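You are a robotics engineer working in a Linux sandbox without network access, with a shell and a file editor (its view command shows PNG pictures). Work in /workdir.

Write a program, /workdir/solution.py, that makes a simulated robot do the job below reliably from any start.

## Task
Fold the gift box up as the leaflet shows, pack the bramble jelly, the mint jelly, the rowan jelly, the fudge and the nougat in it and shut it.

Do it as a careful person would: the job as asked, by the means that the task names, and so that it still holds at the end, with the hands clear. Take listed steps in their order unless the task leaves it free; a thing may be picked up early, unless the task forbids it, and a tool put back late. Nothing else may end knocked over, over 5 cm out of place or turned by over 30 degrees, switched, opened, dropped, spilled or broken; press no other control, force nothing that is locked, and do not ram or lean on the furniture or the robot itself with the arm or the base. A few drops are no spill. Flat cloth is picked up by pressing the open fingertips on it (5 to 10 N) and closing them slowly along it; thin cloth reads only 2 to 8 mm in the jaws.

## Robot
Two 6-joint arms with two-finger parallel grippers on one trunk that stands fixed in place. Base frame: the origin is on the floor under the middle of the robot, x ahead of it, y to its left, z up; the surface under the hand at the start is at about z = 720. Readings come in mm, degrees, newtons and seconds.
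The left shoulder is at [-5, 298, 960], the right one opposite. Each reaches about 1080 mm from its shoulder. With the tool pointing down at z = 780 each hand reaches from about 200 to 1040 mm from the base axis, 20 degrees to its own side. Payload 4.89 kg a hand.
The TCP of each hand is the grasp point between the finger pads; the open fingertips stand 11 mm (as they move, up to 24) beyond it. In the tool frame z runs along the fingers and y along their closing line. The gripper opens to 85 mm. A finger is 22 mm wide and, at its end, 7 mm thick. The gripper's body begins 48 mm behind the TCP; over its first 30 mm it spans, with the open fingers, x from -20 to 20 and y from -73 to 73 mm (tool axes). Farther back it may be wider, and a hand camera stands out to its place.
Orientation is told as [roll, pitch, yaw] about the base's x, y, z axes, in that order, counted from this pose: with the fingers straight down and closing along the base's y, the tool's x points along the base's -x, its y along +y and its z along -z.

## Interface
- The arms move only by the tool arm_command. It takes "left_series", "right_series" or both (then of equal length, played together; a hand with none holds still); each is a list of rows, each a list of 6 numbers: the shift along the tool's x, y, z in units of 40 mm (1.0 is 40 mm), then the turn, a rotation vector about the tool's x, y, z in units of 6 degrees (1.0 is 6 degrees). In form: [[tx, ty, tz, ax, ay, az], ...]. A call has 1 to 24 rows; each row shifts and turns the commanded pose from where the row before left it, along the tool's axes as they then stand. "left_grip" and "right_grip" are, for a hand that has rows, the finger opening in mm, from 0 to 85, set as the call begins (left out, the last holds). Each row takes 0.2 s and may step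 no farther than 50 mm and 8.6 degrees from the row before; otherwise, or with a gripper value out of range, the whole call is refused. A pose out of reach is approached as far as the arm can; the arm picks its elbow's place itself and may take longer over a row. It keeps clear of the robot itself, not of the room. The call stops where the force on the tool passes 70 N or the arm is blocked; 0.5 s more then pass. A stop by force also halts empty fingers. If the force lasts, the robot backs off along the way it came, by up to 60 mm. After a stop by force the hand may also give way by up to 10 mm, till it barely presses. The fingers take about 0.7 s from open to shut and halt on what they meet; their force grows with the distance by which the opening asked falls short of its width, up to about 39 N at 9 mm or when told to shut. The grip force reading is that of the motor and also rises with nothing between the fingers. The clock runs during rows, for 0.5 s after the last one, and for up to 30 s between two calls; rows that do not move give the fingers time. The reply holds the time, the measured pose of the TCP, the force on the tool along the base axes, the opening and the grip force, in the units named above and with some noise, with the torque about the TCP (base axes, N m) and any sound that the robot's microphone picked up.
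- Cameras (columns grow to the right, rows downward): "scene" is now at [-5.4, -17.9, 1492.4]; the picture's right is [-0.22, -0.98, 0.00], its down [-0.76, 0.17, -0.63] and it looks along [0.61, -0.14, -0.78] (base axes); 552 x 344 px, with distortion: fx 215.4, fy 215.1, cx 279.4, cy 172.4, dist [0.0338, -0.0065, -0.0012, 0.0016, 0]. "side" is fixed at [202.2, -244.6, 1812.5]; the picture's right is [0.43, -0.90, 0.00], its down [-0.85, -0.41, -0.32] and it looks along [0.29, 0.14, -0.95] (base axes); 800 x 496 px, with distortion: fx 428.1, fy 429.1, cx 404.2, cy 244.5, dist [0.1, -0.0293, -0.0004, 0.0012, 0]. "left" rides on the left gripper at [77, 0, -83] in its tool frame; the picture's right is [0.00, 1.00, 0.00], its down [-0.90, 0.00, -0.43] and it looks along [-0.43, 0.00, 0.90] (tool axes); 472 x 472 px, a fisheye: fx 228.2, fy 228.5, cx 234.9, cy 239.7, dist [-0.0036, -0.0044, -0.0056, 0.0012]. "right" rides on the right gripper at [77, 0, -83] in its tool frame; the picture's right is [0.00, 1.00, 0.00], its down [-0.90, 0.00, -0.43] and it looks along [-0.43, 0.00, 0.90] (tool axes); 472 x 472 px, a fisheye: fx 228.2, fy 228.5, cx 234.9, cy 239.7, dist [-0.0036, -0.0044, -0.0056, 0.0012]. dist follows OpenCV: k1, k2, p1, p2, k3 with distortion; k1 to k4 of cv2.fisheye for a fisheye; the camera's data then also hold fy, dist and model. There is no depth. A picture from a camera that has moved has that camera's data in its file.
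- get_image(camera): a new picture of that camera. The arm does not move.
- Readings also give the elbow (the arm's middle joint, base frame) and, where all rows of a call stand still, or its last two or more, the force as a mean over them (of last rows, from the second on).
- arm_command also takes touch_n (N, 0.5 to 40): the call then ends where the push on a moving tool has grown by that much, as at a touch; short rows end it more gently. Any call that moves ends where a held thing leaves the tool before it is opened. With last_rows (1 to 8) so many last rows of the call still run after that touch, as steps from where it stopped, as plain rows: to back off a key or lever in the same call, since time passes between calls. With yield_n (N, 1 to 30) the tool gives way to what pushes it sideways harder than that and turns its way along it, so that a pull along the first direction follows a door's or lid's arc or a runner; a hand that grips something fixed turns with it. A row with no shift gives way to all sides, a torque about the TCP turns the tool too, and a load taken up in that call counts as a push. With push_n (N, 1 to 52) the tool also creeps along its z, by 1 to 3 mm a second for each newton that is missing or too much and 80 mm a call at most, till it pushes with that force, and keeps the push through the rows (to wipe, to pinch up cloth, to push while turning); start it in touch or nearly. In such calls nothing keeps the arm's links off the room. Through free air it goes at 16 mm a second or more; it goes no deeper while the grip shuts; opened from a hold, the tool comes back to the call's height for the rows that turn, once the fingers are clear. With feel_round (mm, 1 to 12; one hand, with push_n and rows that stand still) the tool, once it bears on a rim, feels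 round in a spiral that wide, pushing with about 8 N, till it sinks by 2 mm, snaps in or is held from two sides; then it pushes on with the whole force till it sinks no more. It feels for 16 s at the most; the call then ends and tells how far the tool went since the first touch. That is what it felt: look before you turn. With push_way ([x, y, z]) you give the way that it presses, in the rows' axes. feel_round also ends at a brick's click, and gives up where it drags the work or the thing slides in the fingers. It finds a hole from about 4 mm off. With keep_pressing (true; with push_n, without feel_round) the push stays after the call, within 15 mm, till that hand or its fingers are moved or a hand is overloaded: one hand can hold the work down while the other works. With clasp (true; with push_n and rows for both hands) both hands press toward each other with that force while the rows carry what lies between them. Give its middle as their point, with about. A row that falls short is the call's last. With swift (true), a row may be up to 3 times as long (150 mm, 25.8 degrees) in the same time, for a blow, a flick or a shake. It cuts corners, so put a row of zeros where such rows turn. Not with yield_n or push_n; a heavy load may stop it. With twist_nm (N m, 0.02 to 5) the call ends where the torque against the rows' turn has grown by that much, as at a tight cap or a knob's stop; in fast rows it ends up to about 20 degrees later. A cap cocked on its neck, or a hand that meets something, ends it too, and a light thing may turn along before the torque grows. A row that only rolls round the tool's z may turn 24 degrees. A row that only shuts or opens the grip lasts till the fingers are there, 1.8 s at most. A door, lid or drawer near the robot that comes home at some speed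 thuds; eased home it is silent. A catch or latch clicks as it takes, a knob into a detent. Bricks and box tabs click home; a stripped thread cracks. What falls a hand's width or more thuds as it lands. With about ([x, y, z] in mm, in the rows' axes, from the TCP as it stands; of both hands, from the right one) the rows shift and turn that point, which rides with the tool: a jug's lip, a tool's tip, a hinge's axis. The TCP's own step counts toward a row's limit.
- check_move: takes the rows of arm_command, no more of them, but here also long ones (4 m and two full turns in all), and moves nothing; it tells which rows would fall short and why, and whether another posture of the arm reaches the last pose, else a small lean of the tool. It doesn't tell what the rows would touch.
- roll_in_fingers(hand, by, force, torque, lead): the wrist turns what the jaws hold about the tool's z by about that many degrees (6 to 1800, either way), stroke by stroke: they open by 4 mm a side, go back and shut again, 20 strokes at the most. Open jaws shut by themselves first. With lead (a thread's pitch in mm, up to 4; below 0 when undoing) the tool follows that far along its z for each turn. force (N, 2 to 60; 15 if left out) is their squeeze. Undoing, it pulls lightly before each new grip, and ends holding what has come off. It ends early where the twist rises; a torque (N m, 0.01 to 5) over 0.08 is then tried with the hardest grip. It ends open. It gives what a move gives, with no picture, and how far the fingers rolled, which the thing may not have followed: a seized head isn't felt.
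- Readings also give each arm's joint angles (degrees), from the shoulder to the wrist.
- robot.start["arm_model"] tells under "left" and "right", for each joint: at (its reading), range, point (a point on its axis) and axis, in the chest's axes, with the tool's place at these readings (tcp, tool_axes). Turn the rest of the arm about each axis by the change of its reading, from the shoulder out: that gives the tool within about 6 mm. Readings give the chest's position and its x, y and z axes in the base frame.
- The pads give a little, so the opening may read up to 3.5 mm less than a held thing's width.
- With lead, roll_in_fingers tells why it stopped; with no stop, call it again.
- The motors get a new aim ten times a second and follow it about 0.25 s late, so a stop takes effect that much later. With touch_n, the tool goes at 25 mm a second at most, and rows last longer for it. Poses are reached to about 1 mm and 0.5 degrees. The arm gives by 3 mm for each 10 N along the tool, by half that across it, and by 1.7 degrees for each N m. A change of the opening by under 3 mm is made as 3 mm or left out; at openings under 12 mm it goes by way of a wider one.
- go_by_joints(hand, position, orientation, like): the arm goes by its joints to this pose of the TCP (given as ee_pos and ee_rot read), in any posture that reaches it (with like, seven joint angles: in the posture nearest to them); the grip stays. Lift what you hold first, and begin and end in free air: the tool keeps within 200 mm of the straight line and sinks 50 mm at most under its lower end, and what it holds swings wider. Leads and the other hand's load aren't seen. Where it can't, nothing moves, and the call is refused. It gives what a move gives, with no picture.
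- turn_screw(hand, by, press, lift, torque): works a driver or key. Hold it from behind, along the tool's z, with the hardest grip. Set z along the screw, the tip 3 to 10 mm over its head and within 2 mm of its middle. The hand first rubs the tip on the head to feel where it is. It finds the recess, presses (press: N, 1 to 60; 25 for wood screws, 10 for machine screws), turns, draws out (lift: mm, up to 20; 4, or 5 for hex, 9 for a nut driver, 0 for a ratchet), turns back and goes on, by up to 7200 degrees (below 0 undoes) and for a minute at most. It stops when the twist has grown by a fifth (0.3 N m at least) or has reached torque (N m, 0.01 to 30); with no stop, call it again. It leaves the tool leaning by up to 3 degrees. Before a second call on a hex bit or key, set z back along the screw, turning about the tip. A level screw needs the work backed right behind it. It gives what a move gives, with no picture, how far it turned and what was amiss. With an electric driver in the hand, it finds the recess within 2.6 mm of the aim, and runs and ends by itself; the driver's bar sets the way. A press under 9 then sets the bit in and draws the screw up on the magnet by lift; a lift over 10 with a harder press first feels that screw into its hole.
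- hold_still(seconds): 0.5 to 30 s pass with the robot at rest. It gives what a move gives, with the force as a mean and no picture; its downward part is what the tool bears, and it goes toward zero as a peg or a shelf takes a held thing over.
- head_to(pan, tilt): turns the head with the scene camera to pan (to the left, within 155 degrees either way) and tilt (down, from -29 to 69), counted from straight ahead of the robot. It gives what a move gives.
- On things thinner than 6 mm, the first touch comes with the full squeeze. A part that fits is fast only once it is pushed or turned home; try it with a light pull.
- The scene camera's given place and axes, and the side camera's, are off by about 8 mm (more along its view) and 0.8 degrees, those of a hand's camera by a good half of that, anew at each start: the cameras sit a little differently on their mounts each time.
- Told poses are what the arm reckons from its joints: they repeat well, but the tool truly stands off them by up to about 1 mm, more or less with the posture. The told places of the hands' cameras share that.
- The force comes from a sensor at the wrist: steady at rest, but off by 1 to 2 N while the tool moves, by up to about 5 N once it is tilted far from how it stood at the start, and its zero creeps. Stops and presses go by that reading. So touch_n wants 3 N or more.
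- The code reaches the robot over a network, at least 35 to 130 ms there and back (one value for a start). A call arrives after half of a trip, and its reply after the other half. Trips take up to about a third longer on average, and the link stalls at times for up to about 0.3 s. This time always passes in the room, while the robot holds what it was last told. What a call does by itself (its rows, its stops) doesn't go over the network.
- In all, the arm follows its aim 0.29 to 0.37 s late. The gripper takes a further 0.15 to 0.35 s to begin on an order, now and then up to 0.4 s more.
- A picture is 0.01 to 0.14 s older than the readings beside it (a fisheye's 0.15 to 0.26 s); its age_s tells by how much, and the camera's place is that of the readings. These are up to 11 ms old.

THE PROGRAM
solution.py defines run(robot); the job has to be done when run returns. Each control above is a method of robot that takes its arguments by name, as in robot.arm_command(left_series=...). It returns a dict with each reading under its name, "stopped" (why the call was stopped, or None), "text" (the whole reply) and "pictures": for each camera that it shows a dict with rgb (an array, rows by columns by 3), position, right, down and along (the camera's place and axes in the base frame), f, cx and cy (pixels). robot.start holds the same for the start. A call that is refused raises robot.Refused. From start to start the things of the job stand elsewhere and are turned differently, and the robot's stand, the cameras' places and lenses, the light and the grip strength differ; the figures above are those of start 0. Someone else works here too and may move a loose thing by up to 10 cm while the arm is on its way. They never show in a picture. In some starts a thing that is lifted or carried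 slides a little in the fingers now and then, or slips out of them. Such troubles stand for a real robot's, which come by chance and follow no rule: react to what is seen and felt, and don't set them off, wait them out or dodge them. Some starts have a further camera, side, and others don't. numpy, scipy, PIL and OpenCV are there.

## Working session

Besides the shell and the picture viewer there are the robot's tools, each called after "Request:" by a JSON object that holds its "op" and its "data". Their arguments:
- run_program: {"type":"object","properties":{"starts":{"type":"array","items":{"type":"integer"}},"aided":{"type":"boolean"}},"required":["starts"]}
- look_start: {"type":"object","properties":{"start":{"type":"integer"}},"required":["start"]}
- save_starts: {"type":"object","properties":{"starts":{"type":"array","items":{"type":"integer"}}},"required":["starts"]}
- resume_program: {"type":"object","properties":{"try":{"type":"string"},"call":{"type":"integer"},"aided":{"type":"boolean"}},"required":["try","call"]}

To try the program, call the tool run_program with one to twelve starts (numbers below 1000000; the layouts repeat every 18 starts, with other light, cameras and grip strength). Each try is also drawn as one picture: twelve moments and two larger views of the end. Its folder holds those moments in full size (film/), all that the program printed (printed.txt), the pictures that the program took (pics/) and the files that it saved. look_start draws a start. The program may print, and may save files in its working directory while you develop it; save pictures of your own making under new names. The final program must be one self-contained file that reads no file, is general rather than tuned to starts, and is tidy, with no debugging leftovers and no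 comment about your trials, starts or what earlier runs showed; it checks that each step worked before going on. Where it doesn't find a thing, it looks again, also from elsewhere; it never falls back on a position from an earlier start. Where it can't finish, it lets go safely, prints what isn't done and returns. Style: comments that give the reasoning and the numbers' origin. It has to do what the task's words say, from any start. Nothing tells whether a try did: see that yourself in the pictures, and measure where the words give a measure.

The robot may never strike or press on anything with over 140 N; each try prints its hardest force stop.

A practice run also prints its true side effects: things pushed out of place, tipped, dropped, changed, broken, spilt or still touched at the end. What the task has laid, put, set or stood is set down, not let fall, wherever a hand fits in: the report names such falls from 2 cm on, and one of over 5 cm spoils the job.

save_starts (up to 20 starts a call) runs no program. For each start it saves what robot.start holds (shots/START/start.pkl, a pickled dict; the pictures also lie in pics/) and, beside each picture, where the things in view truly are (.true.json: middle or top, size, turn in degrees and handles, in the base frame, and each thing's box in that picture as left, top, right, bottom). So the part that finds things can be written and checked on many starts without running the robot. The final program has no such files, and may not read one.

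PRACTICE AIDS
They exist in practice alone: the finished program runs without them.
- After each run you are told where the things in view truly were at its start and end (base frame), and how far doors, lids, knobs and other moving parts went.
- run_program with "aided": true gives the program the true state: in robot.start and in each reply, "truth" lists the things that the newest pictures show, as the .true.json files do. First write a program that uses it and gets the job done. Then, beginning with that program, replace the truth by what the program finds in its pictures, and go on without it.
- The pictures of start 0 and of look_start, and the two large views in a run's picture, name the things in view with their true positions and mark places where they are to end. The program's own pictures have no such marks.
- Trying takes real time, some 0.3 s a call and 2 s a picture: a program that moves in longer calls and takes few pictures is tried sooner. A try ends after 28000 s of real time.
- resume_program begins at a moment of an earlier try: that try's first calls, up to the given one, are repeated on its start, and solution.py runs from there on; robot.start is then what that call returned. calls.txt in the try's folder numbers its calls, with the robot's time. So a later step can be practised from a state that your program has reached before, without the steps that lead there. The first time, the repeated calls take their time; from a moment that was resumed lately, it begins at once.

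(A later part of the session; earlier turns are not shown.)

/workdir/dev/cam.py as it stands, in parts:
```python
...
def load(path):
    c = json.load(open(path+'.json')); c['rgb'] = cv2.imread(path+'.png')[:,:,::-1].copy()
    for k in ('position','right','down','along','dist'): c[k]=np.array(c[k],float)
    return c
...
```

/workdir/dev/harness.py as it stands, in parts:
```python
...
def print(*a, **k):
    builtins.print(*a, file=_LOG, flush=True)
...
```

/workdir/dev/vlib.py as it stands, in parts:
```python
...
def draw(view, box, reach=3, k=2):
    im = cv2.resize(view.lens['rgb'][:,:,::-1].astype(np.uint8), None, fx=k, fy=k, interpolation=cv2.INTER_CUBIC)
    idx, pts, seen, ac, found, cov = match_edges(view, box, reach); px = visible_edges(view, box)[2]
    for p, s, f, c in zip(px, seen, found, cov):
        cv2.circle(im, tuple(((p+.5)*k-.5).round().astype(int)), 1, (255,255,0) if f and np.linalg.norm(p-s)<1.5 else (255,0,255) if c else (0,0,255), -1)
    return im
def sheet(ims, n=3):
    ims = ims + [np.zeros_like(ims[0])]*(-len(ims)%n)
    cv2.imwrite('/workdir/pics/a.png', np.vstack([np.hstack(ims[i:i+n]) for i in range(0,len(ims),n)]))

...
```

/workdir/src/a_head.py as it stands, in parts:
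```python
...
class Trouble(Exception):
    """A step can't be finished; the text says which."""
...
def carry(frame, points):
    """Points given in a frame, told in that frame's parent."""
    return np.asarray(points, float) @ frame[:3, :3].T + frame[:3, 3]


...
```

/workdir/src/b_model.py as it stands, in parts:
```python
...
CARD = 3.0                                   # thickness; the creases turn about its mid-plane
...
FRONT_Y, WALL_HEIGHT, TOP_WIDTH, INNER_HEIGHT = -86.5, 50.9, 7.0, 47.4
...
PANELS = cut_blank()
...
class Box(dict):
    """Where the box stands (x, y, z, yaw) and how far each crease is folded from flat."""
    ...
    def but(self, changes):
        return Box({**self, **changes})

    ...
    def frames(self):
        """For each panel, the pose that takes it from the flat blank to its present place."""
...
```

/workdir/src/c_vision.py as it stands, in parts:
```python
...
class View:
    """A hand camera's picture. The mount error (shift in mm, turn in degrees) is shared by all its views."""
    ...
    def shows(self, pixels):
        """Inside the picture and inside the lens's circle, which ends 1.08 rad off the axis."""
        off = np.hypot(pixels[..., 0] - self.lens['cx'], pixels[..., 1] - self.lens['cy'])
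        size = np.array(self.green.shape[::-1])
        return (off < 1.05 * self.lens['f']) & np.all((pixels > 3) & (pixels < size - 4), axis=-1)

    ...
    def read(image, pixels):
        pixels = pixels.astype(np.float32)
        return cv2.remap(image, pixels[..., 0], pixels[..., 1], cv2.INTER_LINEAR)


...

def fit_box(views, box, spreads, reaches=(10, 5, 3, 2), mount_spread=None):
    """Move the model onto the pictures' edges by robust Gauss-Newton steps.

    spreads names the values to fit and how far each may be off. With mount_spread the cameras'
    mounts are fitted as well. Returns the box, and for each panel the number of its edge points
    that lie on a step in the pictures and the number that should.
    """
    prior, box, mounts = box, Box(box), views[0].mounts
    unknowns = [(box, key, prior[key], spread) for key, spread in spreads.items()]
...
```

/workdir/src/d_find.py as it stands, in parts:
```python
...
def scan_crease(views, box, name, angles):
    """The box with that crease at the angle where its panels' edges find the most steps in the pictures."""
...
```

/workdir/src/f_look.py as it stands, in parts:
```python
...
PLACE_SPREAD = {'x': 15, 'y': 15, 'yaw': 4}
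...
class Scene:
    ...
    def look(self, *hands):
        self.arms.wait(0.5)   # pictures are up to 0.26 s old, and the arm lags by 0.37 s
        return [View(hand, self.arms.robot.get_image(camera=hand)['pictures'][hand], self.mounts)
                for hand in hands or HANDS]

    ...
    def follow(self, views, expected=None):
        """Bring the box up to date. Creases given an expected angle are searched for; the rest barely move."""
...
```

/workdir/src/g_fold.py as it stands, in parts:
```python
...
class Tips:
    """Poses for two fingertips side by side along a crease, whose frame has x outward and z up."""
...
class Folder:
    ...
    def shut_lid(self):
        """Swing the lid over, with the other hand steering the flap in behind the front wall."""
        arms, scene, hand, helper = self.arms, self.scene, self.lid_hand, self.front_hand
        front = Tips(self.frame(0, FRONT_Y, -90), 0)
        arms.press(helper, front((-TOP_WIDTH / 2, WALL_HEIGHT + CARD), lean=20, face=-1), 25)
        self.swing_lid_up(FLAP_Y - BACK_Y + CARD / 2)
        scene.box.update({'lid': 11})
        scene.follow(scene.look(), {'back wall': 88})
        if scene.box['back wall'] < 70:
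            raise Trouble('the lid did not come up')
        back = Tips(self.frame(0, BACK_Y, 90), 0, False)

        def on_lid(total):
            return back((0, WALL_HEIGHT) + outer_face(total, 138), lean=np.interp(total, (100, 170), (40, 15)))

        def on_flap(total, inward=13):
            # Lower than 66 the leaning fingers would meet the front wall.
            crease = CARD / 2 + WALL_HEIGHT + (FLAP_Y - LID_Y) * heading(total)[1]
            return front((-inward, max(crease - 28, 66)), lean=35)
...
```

```bash
cd /workdir && cat dev/harness.py dev/build.py dev/x1.py dev/x2.py dev/v8.py dev/vlib.py dev/m.py dev/log.sh dev/layouts.py
```

```text
# ================= dev harness
import pickle, base64, builtins, sys, traceback, time
np.set_printoptions(precision=1, suppress=True, linewidth=200)
_LOG = open('log.txt', 'w')
def print(*a, **k):
    builtins.print(*a, file=_LOG, flush=True)
SH = {'left side':'LS','right side':'RS','left front ear':'LFE','right front ear':'RFE','left back ear':'LBE','right back ear':'RBE','front wall':'FW','wall top':'WT','inner wall':'IW','back wall':'BW','lid':'LID','left wing':'LW','right wing':'RW','flap':'FL'}
class Proxy:
    def __init__(s, robot, n=0):
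        s.r = robot; s.start = robot.start; s.n = n; s.Refused = robot.Refused; s.truth = {}; s.fresh = {}; s.t = 0; s.verbose = False
    def __getattr__(s, name):
        def call(**k):
            r = getattr(s.r, name)(**k); s.n += 1; s.t = r.get('time_s', s.t)
            odd = [l for l in r['text'].split('\n') if not re.match('time_s|left_|right_|chest|head pan|(left|right) joints allow|hardest press|stops so far', l)]
            if name != 'get_image': s.fresh = {}
            if odd and name != 'get_image': print(f'   [{s.n}] {where()}', ' | '.join(odd).replace('; the commanded pose is now the measured one', '')[:230])
            if name == 'arm_command' and s.verbose: print(f'   [{s.n}] {where()}', *[f'{h[0]}: F{np.array(r[h+"_ft_force"])} w{r[h+"_grip_width"]}' for h in HANDS if h+'_series' in k])
            for t in r.get('truth', []) if name == 'get_image' else []:
                key = t['name'].replace('gift box ', '').replace('lid wing', 'wing').replace('lid flap', 'flap'); s.truth[key] = t; s.fresh[key] = t
            return r
        return call
def where():
    return '>'.join(f'{f.name}:{f.lineno}' for f in traceback.extract_stack() if f.name not in ('<module>', 'call', 'where', 'go', 'move', 'run', 'follow_', 'attempt', '_follow', 'report', '<lambda>') and 'solution' in f.filename)[-60:]
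_follow0 = Scene.follow
def _follow(s, views, *a):
    try:
        sup = _follow0(s, views, *a); sh = '%.2f' % share(sup)
    except Trouble:
        report(s, 'FAILED'); raise
    report(s, sh); return sup
Scene.follow = _follow
def report(s, tag=''):
    p = s.arms.robot; b = s.box; t = p.fresh.get('gift box')
    out = f'[{p.n}] t={p.t:.0f} {where()} {tag} box {b["x"]:.1f} {b["y"]:.1f} {b["z"]:.1f} {b["yaw"]:.1f}'
    if t: out += f' (err {b["x"]-t["centre"][0]:.1f} {b["y"]-t["centre"][1]:.1f} {wrap(b["yaw"]-t["yaw"]):.1f})'
    for k, n in SH.items():
        tr = p.fresh.get(k, {}).get('now')
        if abs(b[k]) > 3 or (tr and abs(tr) > 3): out += f' {n}={b[k]:.0f}' + (f'/{tr:.0f}' if tr is not None else '')
    print(out)
def TT(arms, tag='', cams=HANDS):
    p = arms.robot
    for c in cams: p.get_image(camera=c)
    print(f'   TT[{p.n}]', tag, ' '.join(f'{n}={p.fresh[k]["now"]}' for k, n in SH.items() if k in p.fresh and abs(p.fresh[k]['now']) > 3), *[f'{h[0]}F{arms.force(h)}' for h in HANDS])
def checkpoint(name, arms, scene):
    p = arms.robot
    st = dict(n=p.n, aim=arms.aim, holding=arms.holding, mounts=scene.mounts, box=dict(scene.box), items=[dict(i.__dict__) for i in scene.items],
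              edge=scene.table.edge, room=np.minimum(scene.table.room, 255).astype(np.uint8))
    pickle.dump(st, open(f'state_{name}.pkl', 'wb')); print(f'== checkpoint {name} call {p.n} t={p.t:.0f}')
def restore(robot):
    import zlib
    st = pickle.loads(zlib.decompress(base64.b64decode(STATE)))
    arms = Arms(Proxy(robot, st['n'])); arms.aim, arms.holding = st['aim'], st['holding']
    scene = Scene(arms); scene.mounts = st['mounts']; scene.box = Box(st['box'])
    for i, d in zip(scene.items, st['items']): i.__dict__.update(d)
    scene.table = Table.__new__(Table); scene.table.grid = table_grid(4); scene.table.edge = st['edge']; scene.table.room = st['room'].astype(float)
    return arms, scene

def spy(arms, names, cams=('right',)):
    """log the truth after every go() called directly from these functions"""
    go0 = Arms.go
    def go(s, *a, **k):
        r = go0(s, *a, **k); f = sys._getframe(1)
        if f.f_code.co_name in names or f.f_code.co_name == 'grip' and f.f_back.f_code.co_name in names: TT(s, f'{f.f_code.co_name}:{f.f_lineno} w={s.opening(a[0])}', cams)
        return r
    Arms.go = go
# usage: build.py exp.py [run state]   or   build.py final
import sys, glob, base64, zlib, pickle
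src = ''.join(open(f).read() for f in sorted(glob.glob('/workdir/src/*.py')))
if sys.argv[1] != 'final':
    src += open('/workdir/dev/harness.py').read()
    if len(sys.argv) > 2:
        f = sorted(glob.glob(f'/workdir/runs/{sys.argv[2]}*/state_{sys.argv[3]}.pkl'))[-1]; raw = open(f, 'rb').read()
        src += f'\nSTATE = {base64.b64encode(zlib.compress(raw))!r}\n'; print(f, 'call', pickle.loads(raw)['n'])
    src += open(f'/workdir/dev/{sys.argv[1]}.py').read()
open('/workdir/solution.py', 'w').write(src); compile(src, 'solution.py', 'exec')
def run(robot):
    arms = Arms(Proxy(robot)); scene = Scene(arms)
    try:
        scene.survey(); report(scene); print(scene.mounts, scene.table.edge, [(i.name, i.place, np.linalg.norm(i.place-arms.robot.truth[i.name]['centre'][:2]).round(1)) for i in scene.items])
        f = Folder(arms, scene); m = Mover(arms, scene)
        m.slide_blank(scene.box.but(dict(x=scene.table.edge+180, y=-84*f.mirror, yaw=90-90*f.mirror)), (f.front_hand, f.lid_hand)); print(scene.mounts)
        for name, step in (('sides', f.sides), ('fears', lambda: f.ears(-1)), ('bears', lambda: f.ears(1)), ('wall', f.front_wall), ('wings', f.wings_and_flap), ('back', f.back_wall)):
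            f.overview(); checkpoint(name, arms, scene); step()
        TT(arms); checkpoint('end', arms, scene)
    except Trouble as e:
        print('TROUBLE', e); TT(arms)
def run(robot):
    arms, scene = restore(robot); f = Folder(arms, scene)
    try:
        spy(arms, ('shut_lid', 'ramp_up'), ('left', 'right', 'side'))
        f.shut_lid(); Arms.go = GO
        arms.rise('left', 100); arms.wait(10); TT(arms, 'end', ('left', 'right', 'side'))
    except Trouble as e:
        print('TROUBLE', e); TT(arms)
GO = Arms.go
exec(open('/workdir/dev/vlib.py').read()); sys.path.insert(0,'/workdir/dev'); import cam
st = pickle.load(open('/workdir/runs/033_start13/state_wall.pkl','rb'))
views=[View(h, cam.load('/workdir/runs/033_start13/pics/'+n), st['mounts']) for h,n in (('left','187_left'),('right','188_right'))]
box = Box(st['box']); print(box)
b = box.but({'left front ear': 89, 'right front ear': 89, 'wall top': 7, 'inner wall': 6,'front wall':88})
PLACE_SPREAD = {'x': 15, 'y': 15, 'yaw': 4}
b2, sup = fit_box(views, b, PLACE_SPREAD, (10,5)); print(b2, sup)
sheet([draw(v,b) for v in views]+[draw(v,b2) for v in views],2)
exec(open('/workdir/src/f_look.py').read())
sc = Scene.__new__(Scene); sc.box = box.but({'left front ear': 89, 'right front ear': 89, 'wall top': 7, 'inner wall': 6})
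sup = sc.follow(views, {'front wall':88}); print(share(sup), sup, {k: round(float(v),1) for k,v in sc.box.items()})
import pickle, sys, glob, json, time
for f in ('a_head','b_model','c_vision','d_find'): exec(open(f'/workdir/src/{f}.py').read())
np.set_printoptions(precision=2, suppress=True, linewidth=200)
def draw(view, box, reach=3, k=2):
    im = cv2.resize(view.lens['rgb'][:,:,::-1].astype(np.uint8), None, fx=k, fy=k, interpolation=cv2.INTER_CUBIC)
    idx, pts, seen, ac, found, cov = match_edges(view, box, reach); px = visible_edges(view, box)[2]
    for p, s, f, c in zip(px, seen, found, cov):
        cv2.circle(im, tuple(((p+.5)*k-.5).round().astype(int)), 1, (255,255,0) if f and np.linalg.norm(p-s)<1.5 else (255,0,255) if c else (0,0,255), -1)
    return im
def sheet(ims, n=3):
    ims = ims + [np.zeros_like(ims[0])]*(-len(ims)%n)
    cv2.imwrite('/workdir/pics/a.png', np.vstack([np.hstack(ims[i:i+n]) for i in range(0,len(ims),n)]))

def new_items(): return [Item('bramble jelly','purple',True),Item('mint jelly','lime',True),Item('rowan jelly','red',True),Item('fudge','red',False),Item('nougat','blue',False)]
import sys, cv2, numpy as np, glob
# usage: m.py run n[:x0,y0,x1,y1] ... -> pics/a.png
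d = sorted(glob.glob('/workdir/runs/%s*' % sys.argv[1]))[-1] if sys.argv[1] != '-' else sorted(glob.glob('/workdir/runs/*'))[-1]
H = 472; ims = []
for a in sys.argv[2:]:
    n, *c = a.split(':')
    fs = sorted(glob.glob(d+'/pics/*.png'))
    f = fs[int(n)] if n[0] == '-' else [x for x in fs if x.split('/')[-1].startswith(n)][0]
    im = cv2.imread(f)
    if c: x0,y0,x1,y1 = map(int, c[0].split(',')); im = im[y0:y1, x0:x1]
    im = cv2.resize(im, (int(im.shape[1]*H/im.shape[0]), H), interpolation=cv2.INTER_CUBIC)
    cv2.putText(im, f.split('/')[-1][:-4], (4,16), 0, .5, (0,255,255), 1); ims.append(im)
rows = [[]]
for im in ims:
    if sum(i.shape[1] for i in rows[-1]) + im.shape[1] > 1500: rows.append([])
    rows[-1].append(im)
rows = [np.hstack(r) for r in rows if r]; W = max(r.shape[1] for r in rows)
cv2.imwrite('/workdir/pics/a.png', np.vstack([np.pad(r, ((0,0),(0,W-r.shape[1]),(0,0))) for r in rows]))
#!/bin/bash
# last run's logs
n=$(ls /workdir/runs | tail -1 | cut -c1-3); n=${1:-$n}
for d in /workdir/runs/${n}_*; do echo "#### $(basename $d)"; cat $d/log.txt | grep -v "left the tool" | cut -c1-${W:-210}; done
import json, glob, numpy as np, cv2, sys
sys.path.insert(0,'/workdir/dev'); from cam import *
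def things(s):
    D={}
    for f in sorted(glob.glob(f'/workdir/shots/{s}/pics/*.true.json')):
        d=json.load(open(f))
        for t in (d if isinstance(d,list) else d['things']): D[t['name']]=t
    return D
def rect(c, x0,x1,y0,y1, z=720, s=2.0):
    X,Y=np.meshgrid(np.arange(x1,x0,-s),np.arange(y1,y0,-s),indexing='ij')
    uv=project(c,np.stack([X,Y,np.full_like(X,z)],-1)).astype(np.float32)
    return cv2.remap(c['rgb'],uv[...,0],uv[...,1],cv2.INTER_LINEAR)
if __name__=='__main__':
    ims=[]
    for s in range(18):
        D=things(s); b=D['gift box']
        print(s,'box',b['centre'][:2],b['yaw'],'|',' '.join(f"{k[:3]}({t['centre'][0]:.0f},{t['centre'][1]:.0f})"+(f"y{t['yaw']:.0f}" if k=='leaflet' else '') for k,t in D.items() if not k.startswith('gift') and 'centre' in t), 'side' if glob.glob(f'/workdir/shots/{s}/pics/000_side.png') else '')
        c=load(f'/workdir/shots/{s}/pics/000_scene'); im=rect(c,380,1280,-800,800,s=3.3)[:,:,::-1].copy()
        cv2.putText(im,str(s),(4,18),0,.6,(0,255,255),2)
        for x in range(400,1300,200): cv2.line(im,(0,int((1280-x)/3.3)),(8,int((1280-x)/3.3)),(255,255,255))
        ims.append(im)
    cv2.imwrite('/workdir/pics/a.png',np.vstack([np.hstack(ims[i:i+3]) for i in range(0,18,3)]))
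```

```bash
cd /workdir; ls runs | tail -5; ls runs/045_start13 runs/045_start13/pics | tail -40; dev/log.sh 045 | tail -30; python3 dev/m.py 045 -1 -2 -3 -4 -5
```

```text
041_start13
042_start13
043_start13
044_start13
045_start13
runs/045_start13:
calls.txt
film
film.png
log.txt
pics
printed.txt
solution.py

runs/045_start13/pics:
406_right.json
406_right.png
418_left.json
418_left.png
419_right.json
419_right.png
420_side.json
420_side.png
423_left.json
423_left.png
424_right.json
424_right.png
425_side.json
425_side.png
428_left.json
428_left.png
429_right.json
429_right.png
430_left.json
430_left.png
431_right.json
431_right.png
#### 045_start13
   TT[367] ramp_up:881 w=50.3 LFE=90.8 RFE=90.8 FW=90.5 WT=93.9 IW=85.2 LW=80.5 RW=78.7 FL=79.4 lF[-0.7  3.3  1.3] rF[-1.3 -3.7 22.8]
   TT[371] ramp_up:884 w=50.3 LFE=90.8 RFE=90.8 FW=90.5 WT=93.9 IW=85.2 LW=80.5 RW=78.7 FL=79.4 lF[-0.8  2.9  1.2] rF[-1.1 -3.7 22.8]
[375] t=742 shut_lid:1025 FAILED box 707.6 -88.2 719.6 -1.5 (err 1.6 3.8 0.5) LS=90/90 RS=90/90 LFE=90 RFE=90 LBE=91 RBE=90 FW=86/90 WT=87/94 IW=92/85 LID=11/9 LW=80/80 RW=76/79 FL=79/79
TROUBLE the box does not look as it should
   TT[377]  LS=89.8 RS=89.8 FW=90.5 WT=94.0 IW=85.2 LID=8.6 LW=80.5 RW=78.7 FL=79.4 lF[-1.   2.9  1. ] rF[-0.8 -3.7 22.7]
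```

View /workdir/pics/a.png

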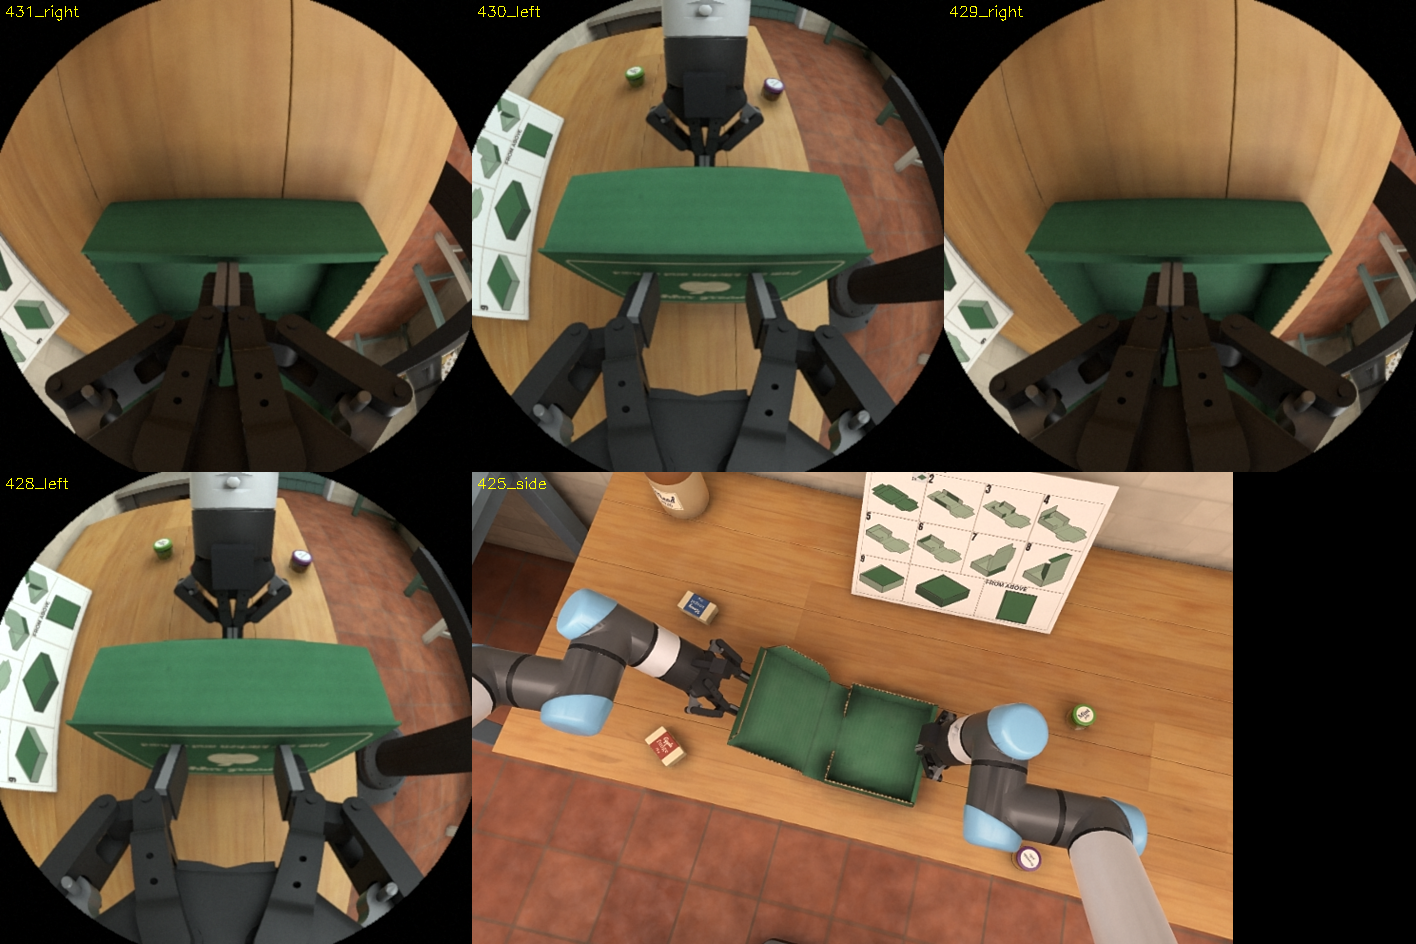

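```bash
cd /workdir && cat > dev/v9.py <<'E'
exec(open('/workdir/dev/vlib.py').read()); sys.path.insert(0,'/workdir/dev'); import cam
st = pickle.load(open('/workdir/runs/044_start13/state_pack.pkl','rb'))
views=[View(h, cam.load('/workdir/runs/045_start13/pics/'+n), st['mounts']) for h,n in (('left','428_left'),('right','429_right'))]
box = Box(st['box']); print({k: round(float(v),1) for k,v in box.items()})
exec(open('/workdir/src/f_look.py').read())
b = box.but({'lid': 11, 'back wall': 88})
b2, sup = fit_box(views, b, PLACE_SPREAD, (10,5)); print({k: round(float(v),1) for k,v in b2.items()}, sup)
b3 = scan_crease(views, b2, 'back wall', range(0,125,4)); print(b3['back wall'])
sheet([draw(v,b) for v in views]+[draw(v,b2) for v in views],2)
E
python3 dev/v9.py; cat runs/045_start13/printed.txt | tail -5; cat runs/045_start13/calls.txt | tail -30 | cut -c1-150
```

```text
{'front wall': 86.1, 'wall top': 87.0, 'inner wall': 92.0, 'back wall': 0.1, 'lid': 0.0, 'flap': 78.7, 'left side': 90.4, 'left front ear': 90.0, 'left back ear': 90.8, 'left wing': 79.7, 'right side': 89.6, 'right front ear': 90.0, 'right back ear': 90.4, 'right wing': 75.6, 'x': 707.6, 'y': -88.2, 'z': 719.6, 'yaw': -1.5}
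{'front wall': 86.1, 'wall top': 87.0, 'inner wall': 92.0, 'back wall': 88.0, 'lid': 11.0, 'flap': 78.7, 'left side': 90.4, 'left front ear': 90.0, 'left back ear': 90.8, 'left wing': 79.7, 'right side': 89.6, 'right front ear': 90.0, 'right back ear': 90.4, 'right wing': 75.6, 'x': 706.1, 'y': -90.1, 'z': 719.6, 'yaw': -1.5} {'base': (0, 25), 'front wall': (61, 80), 'wall top': (24, 26), 'inner wall': (0, 0), 'back wall': (0, 0), 'lid': (0, 0), 'flap': (7, 26), 'left side': (16, 21), 'left front ear': (0, 8), 'left back ear': (0, 0), 'left wing': (0, 12), 'right side': (13, 18), 'right front ear': (0, 8), 'right back ear': (0, 0), 'right wing': (0, 6)}
48.0
348 696.6 s get_image
349 699.7 s arm_command
350 702.9 s arm_command
351 704.0 s hold_still
352 704.2 s get_image
353 704.3 s get_image
354 707.6 s arm_command
355 710.9 s arm_command
356 713.1 s arm_command
357 714.1 s arm_command
358 717.2 s arm_command
359 721.3 s arm_command
360 723.3 s arm_command
361 725.2 s arm_command
362 727.6 s arm_command
363 729.6 s arm_command
364 733.4 s arm_command
365 733.5 s get_image
366 733.6 s get_image
367 734.0 s get_image
368 737.0 s arm_command
369 737.1 s get_image
370 737.2 s get_image
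371 737.3 s get_image
372 741.1 s arm_command
373 742.2 s hold_still
374 742.4 s get_image
375 742.5 s get_image
376 744.2 s get_image
377 744.3 s get_image
```

View /workdir/pics/a.png

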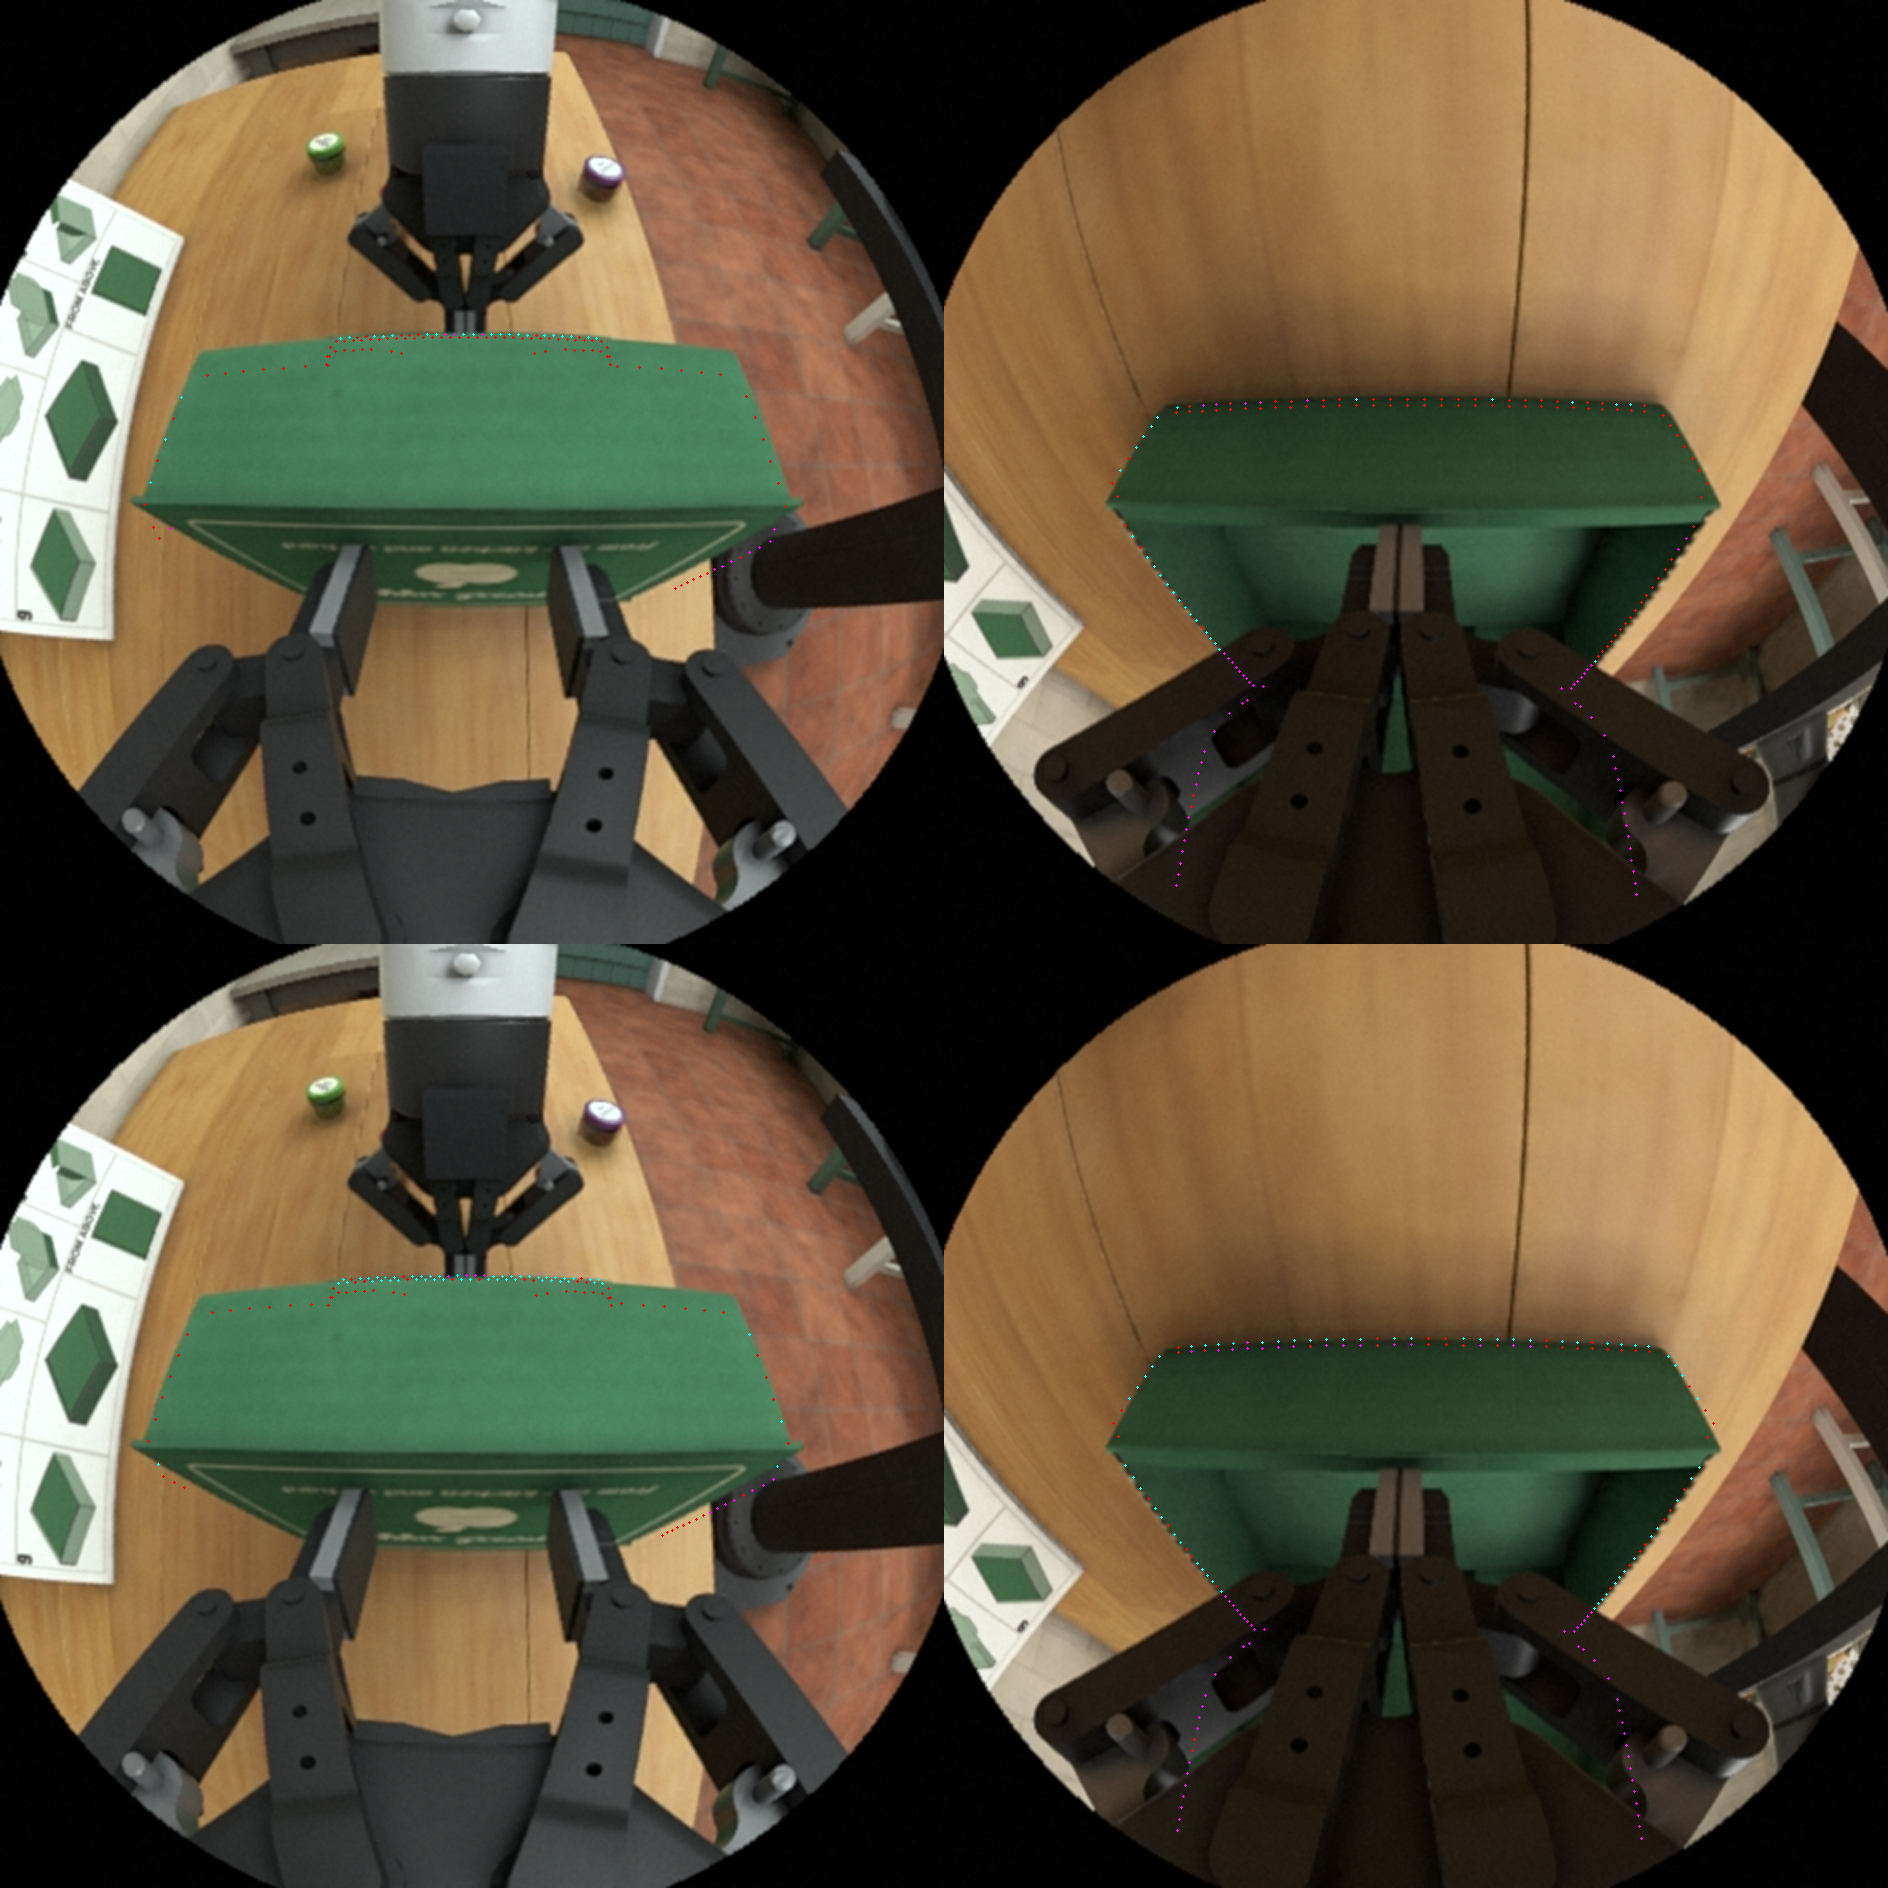

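```bash
cd /workdir && python3 - <<'E'
import re
p='src/c_vision.py'; s=open(p).read()
s=s.replace('''def fit_box(views''','''def card_share(view, box, name):
    """How much of the place where that panel should stand shows the card's green."""
    outline, frame = PANELS[name].outline, box.frames()[list(PANELS).index(name)]
    middle = outline.mean(axis=0)
    points = np.concatenate([middle + (outline - middle) * reach for reach in np.linspace(0.2, 0.8, 7)])
    pixels = view.pixels(carry(frame, np.insert(points, 2, CARD / 2, axis=1)))[None]
    return np.mean(view.shows(pixels) & (view.read(view.green, pixels) > 0.12 * view.read(view.light, pixels)))


def fit_box(views''')
open(p,'w').write(s)
p='src/g_fold.py'; s=open(p).read()
s=s.replace('''        scene.box.update({'lid': 11})
        scene.follow(scene.look(), {'back wall': 88})
        if scene.box['back wall'] < 70:
            raise Trouble('the lid did not come up')
''','''        scene.box.update({'back wall': 90, 'lid': 10})
        views = scene.look(hand, helper)
        if card_share(views[0], scene.box, 'flap') < 0.8:
            raise Trouble('the lid did not come up')
        scene.follow(views)
        front = Tips(self.frame(0, FRONT_Y, -90), 0)
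''')
open(p,'w').write(s)
E
cat >> dev/v9.py <<'E'
print(card_share(views[0], b, 'flap'), card_share(views[0], b.but({'back wall':90,'lid':10}), 'flap'))
E
python3 dev/v9.py | tail -1; python3 dev/build.py x2 044 pack
```

```text
1.0 1.0
/workdir/runs/044_start13/state_pack.pkl call 353
```

Request:
{"op": "resume_program", "data": {"try": "044_start13", "call": 353, "aided": true}}

```text
start 13: the program ran to its end; ended at 792 s after 60 calls; force stops 0; side effects: gift box lid is still touched; picture: runs/046_start13/film.png
truly, at the start (base frame, mm): gift box middle [712.0, -84.0, 721.0], turned -2.0 degrees; bramble jelly middle [566.0, -392.0, 741.0], turned 47.0 degrees; gift box inside top [712.0, -83.0, 723.0], turned -2.0 degrees; mint jelly middle [852.0, -454.0, 741.0], turned -39.0 degrees; rowan jelly middle [759.0, -348.0, 741.0], turned 115.0 degrees; fudge middle [606.0, 310.0, 732.0], turned -125.0 degrees; nougat middle [900.0, 342.0, 732.0], turned 74.0 degrees; gift box left lid wing middle [608.0, 142.0, 721.0], turned to 0.0 degrees (shut 90.0, open 0.0); gift box left back ear middle [594.0, 31.0, 721.0], turned to 0.0 degrees (shut 90.0, open 0.0); gift box lid middle [720.0, 135.0, 721.0], turned to 0.0 degrees (shut 90.0, open 0.0); gift box back wall middle [716.0, 28.0, 721.0], turned to -0.0 degrees (shut 90.0, open 0.0); gift box left side middle [590.0, -80.0, 721.0], turned to 0.0 degrees (shut 90.0, open 0.0); gift box left front ear middle [586.0, -193.0, 721.0], turned to -0.0 degrees (shut 90.0, open 0.0); gift box inner wall middle [706.0, -254.0, 721.0], turned to -0.0 degrees (shut 90.0, open 0.0); gift box lid flap middle [723.0, 237.0, 721.0], turned to 0.0 degrees (shut 90.0, open 0.0); gift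 box wall top middle [707.0, -226.0, 721.0], turned to -0.0 degrees (shut 90.0, open 0.0)
truly, at the end (base frame, mm): gift box middle [702.0, -279.0, 721.0], turned 1.0 degrees; bramble jelly middle [566.0, -392.0, 741.0], turned 47.0 degrees; gift box inside top [702.0, -277.0, 723.0], turned 1.0 degrees; mint jelly middle [852.0, -454.0, 741.0], turned -39.0 degrees; rowan jelly middle [762.0, -387.0, 741.0], turned 106.0 degrees; nougat middle [900.0, 342.0, 732.0], turned 74.0 degrees; gift box lid flap middle [701.0, -162.0, 928.0], turned to 80.0 degrees (shut 90.0, open 0.0); gift box lid middle [700.0, -150.0, 841.0], turned to 35.4 degrees (shut 90.0, open 0.0); gift box back wall middle [701.0, -175.0, 741.0], turned to 48.8 degrees (shut 90.0, open 0.0); gift box right back ear middle [769.0, -195.0, 747.0], turned to 90.1 degrees (shut 90.0, open 0.0); gift box left back ear middle [633.0, -196.0, 747.0], turned to 90.2 degrees (shut 90.0, open 0.0); gift box right side middle [798.0, -278.0, 747.0], turned to 89.7 degrees (shut 90.0, open 0.0); gift box left side middle [605.0, -280.0, 747.0], turned to 89.7 degrees (shut 90.0, open 0.0); gift box right lid wing middle [797.0, -168.0, 846.0], turned to 78.3 degrees (shut 90.0, open 0.0); gift box wall top middle [703.0, -362.0, 772.0], turned to 93.9 degrees (shut 90.0, open 0.0); gift box left lid wing middle [605.0, -170.0, 846.0], turned to 80.0 degrees (shut 90.0, open 0.0)
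truly, parts that move: gift box left lid wing turns from 90 (shut) to 0 (open) degrees: 0 at the start, 0 to 80.5 on the way, 80 at the end; gift box left back ear turns from 90 (shut) to 0 (open) degrees: 0 at the start, 0 to 90.5 on the way, 90.2 at the end; gift box lid turns from 90 (shut) to 0 (open) degrees: 0 at the start, -2.1 to 60.7 on the way, 35.4 at the end; gift box back wall turns from 90 (shut) to 0 (open) degrees: -0 at the start, -0 to 90.5 on the way, 48.8 at the end; gift box left side turns from 90 (shut) to 0 (open) degrees: 0 at the start, 0 to 89.8 on the way, 89.7 at the end; gift box left front ear turns from 90 (shut) to 0 (open) degrees: -0 at the start, -0 to 90.8 on the way, 90.8 at the end; gift box inner wall turns from 90 (shut) to 0 (open) degrees: -0 at the start, -0 to 85.3 on the way, 85.3 at the end; gift box lid flap turns from 90 (shut) to 0 (open) degrees: 0 at the start, 0 to 120.9 on the way, 80 at the end
```

```bash
cd /workdir && dev/log.sh | tail -40
```

```text
#### 046_start13
   TT[367] ramp_up:890 w=50.3 LFE=90.8 RFE=90.8 FW=90.5 WT=94.0 IW=85.2 LW=80.5 RW=78.7 FL=79.4 lF[-0.8  2.6  1.5] rF[-1.2 -4.5 22.3]
   TT[371] ramp_up:893 w=50.3 RS=89.8 LFE=90.8 FW=90.5 WT=94.0 IW=85.2 LW=80.5 RW=78.7 FL=79.4 lF[-0.7  2.2  0.8] rF[-0.6 -4.2 21.7]
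[375] t=742 shut_lid:1037 0.62 box 706.7 -92.1 719.6 -1.7 (err 0.7 -1.1 0.3) LS=89/90 RS=89/90 LFE=90 RFE=90 LBE=91 RBE=90 FW=87/90 WT=87/94 IW=92/85 BW=90 LID=10/9 LW=80/80 RW=76/79 FL=78/79
   TT[379] shut_lid:1049 w=0.0 LS=89.8 RS=89.8 FW=90.6 WT=94.0 IW=85.2 LID=40.6 LW=80.2 RW=78.5 FL=79.4 lF[-4.3 12.3 16.1] rF[ 0.1 -7.3 21.2]
   TT[384] shut_lid:1051 w=0.0 RBE=90.7 FW=89.5 WT=93.9 IW=85.3 BW=90.5 LID=31.2 LW=80.1 RW=78.4 FL=80.0 lF[-0.4  1.6  1.6] rF[ 0.   0.5 -0.9]
   TT[389] shut_lid:1052 w=0.0 LBE=90.4 RBE=90.3 WT=93.9 IW=85.3 BW=62.7 LID=20.2 LW=80.0 RW=78.3 FL=79.8 lF[-0.4  1.4  1.2] rF[ 0.6 -0.3 -0.9]
   TT[393] shut_lid:1053 w=0.0 LS=89.7 RS=89.7 LBE=90.4 RBE=90.3 BW=62.6 LID=20.2 LW=80.0 RW=78.3 FL=79.8 lF[-0.7  1.   0.9] rF[-0.2 -0.1 -0.8]
   TT[398] shut_lid:1058 w=0.0 LS=89.7 LBE=90.4 RBE=90.2 WT=93.9 IW=85.3 BW=62.4 LID=22.3 RW=78.3 FL=102.0 lF[-0.4  0.7  1.6] rF[ 0.1  0.3 -0.9]
   TT[403] shut_lid:1059 w=0.0 LS=89.7 RS=89.7 LBE=90.2 RBE=90.1 BW=28.8 LID=60.3 LW=80.0 RW=78.3 FL=120.6 lF[-0.5  2.   4.9] rF[ 0.3  0.3 -0.8]
   TT[408] shut_lid:1061 w=0.0 LS=89.7 RS=89.7 LBE=90.2 RBE=90.1 BW=43.5 LID=39.6 LW=80.0 RW=78.3 FL=104.5 lF[-0.6  0.6  0.4] rF[ 0.1  0.5 -0.7]
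   TT[413] end LS=89.7 RS=89.7 LBE=90.2 RBE=90.1 WT=93.9 BW=48.8 LID=35.4 RW=78.3 FL=80.0 lF[-0.3  0.4  0.2] rF[-0.2  0.2 -0.7]
```

```bash
cd /workdir && ls runs/046_start13/pics | grep png | tr '\n' ' '; python3 dev/m.py 046 -24 -23 -22:150,100,550,400 -21 -20 -19:150,100,550,400
```

```text
407_right.png 419_left.png 420_right.png 421_side.png 423_left.png 424_right.png 425_side.png 429_left.png 430_right.png 432_left.png 433_right.png 434_side.png 437_left.png 438_right.png 439_side.png 442_left.png 443_right.png 444_side.png 446_left.png 447_right.png 448_side.png 451_left.png 452_right.png 453_side.png 456_left.png 457_right.png 458_side.png 461_left.png 462_right.png 463_side.png 467_left.png 468_right.png 469_side.png 
```

```bash
cd /workdir && python3 dev/m.py 046 432 433 434:150,100,550,400 437 438 439:150,100,550,400
```

```text
(no output)
```

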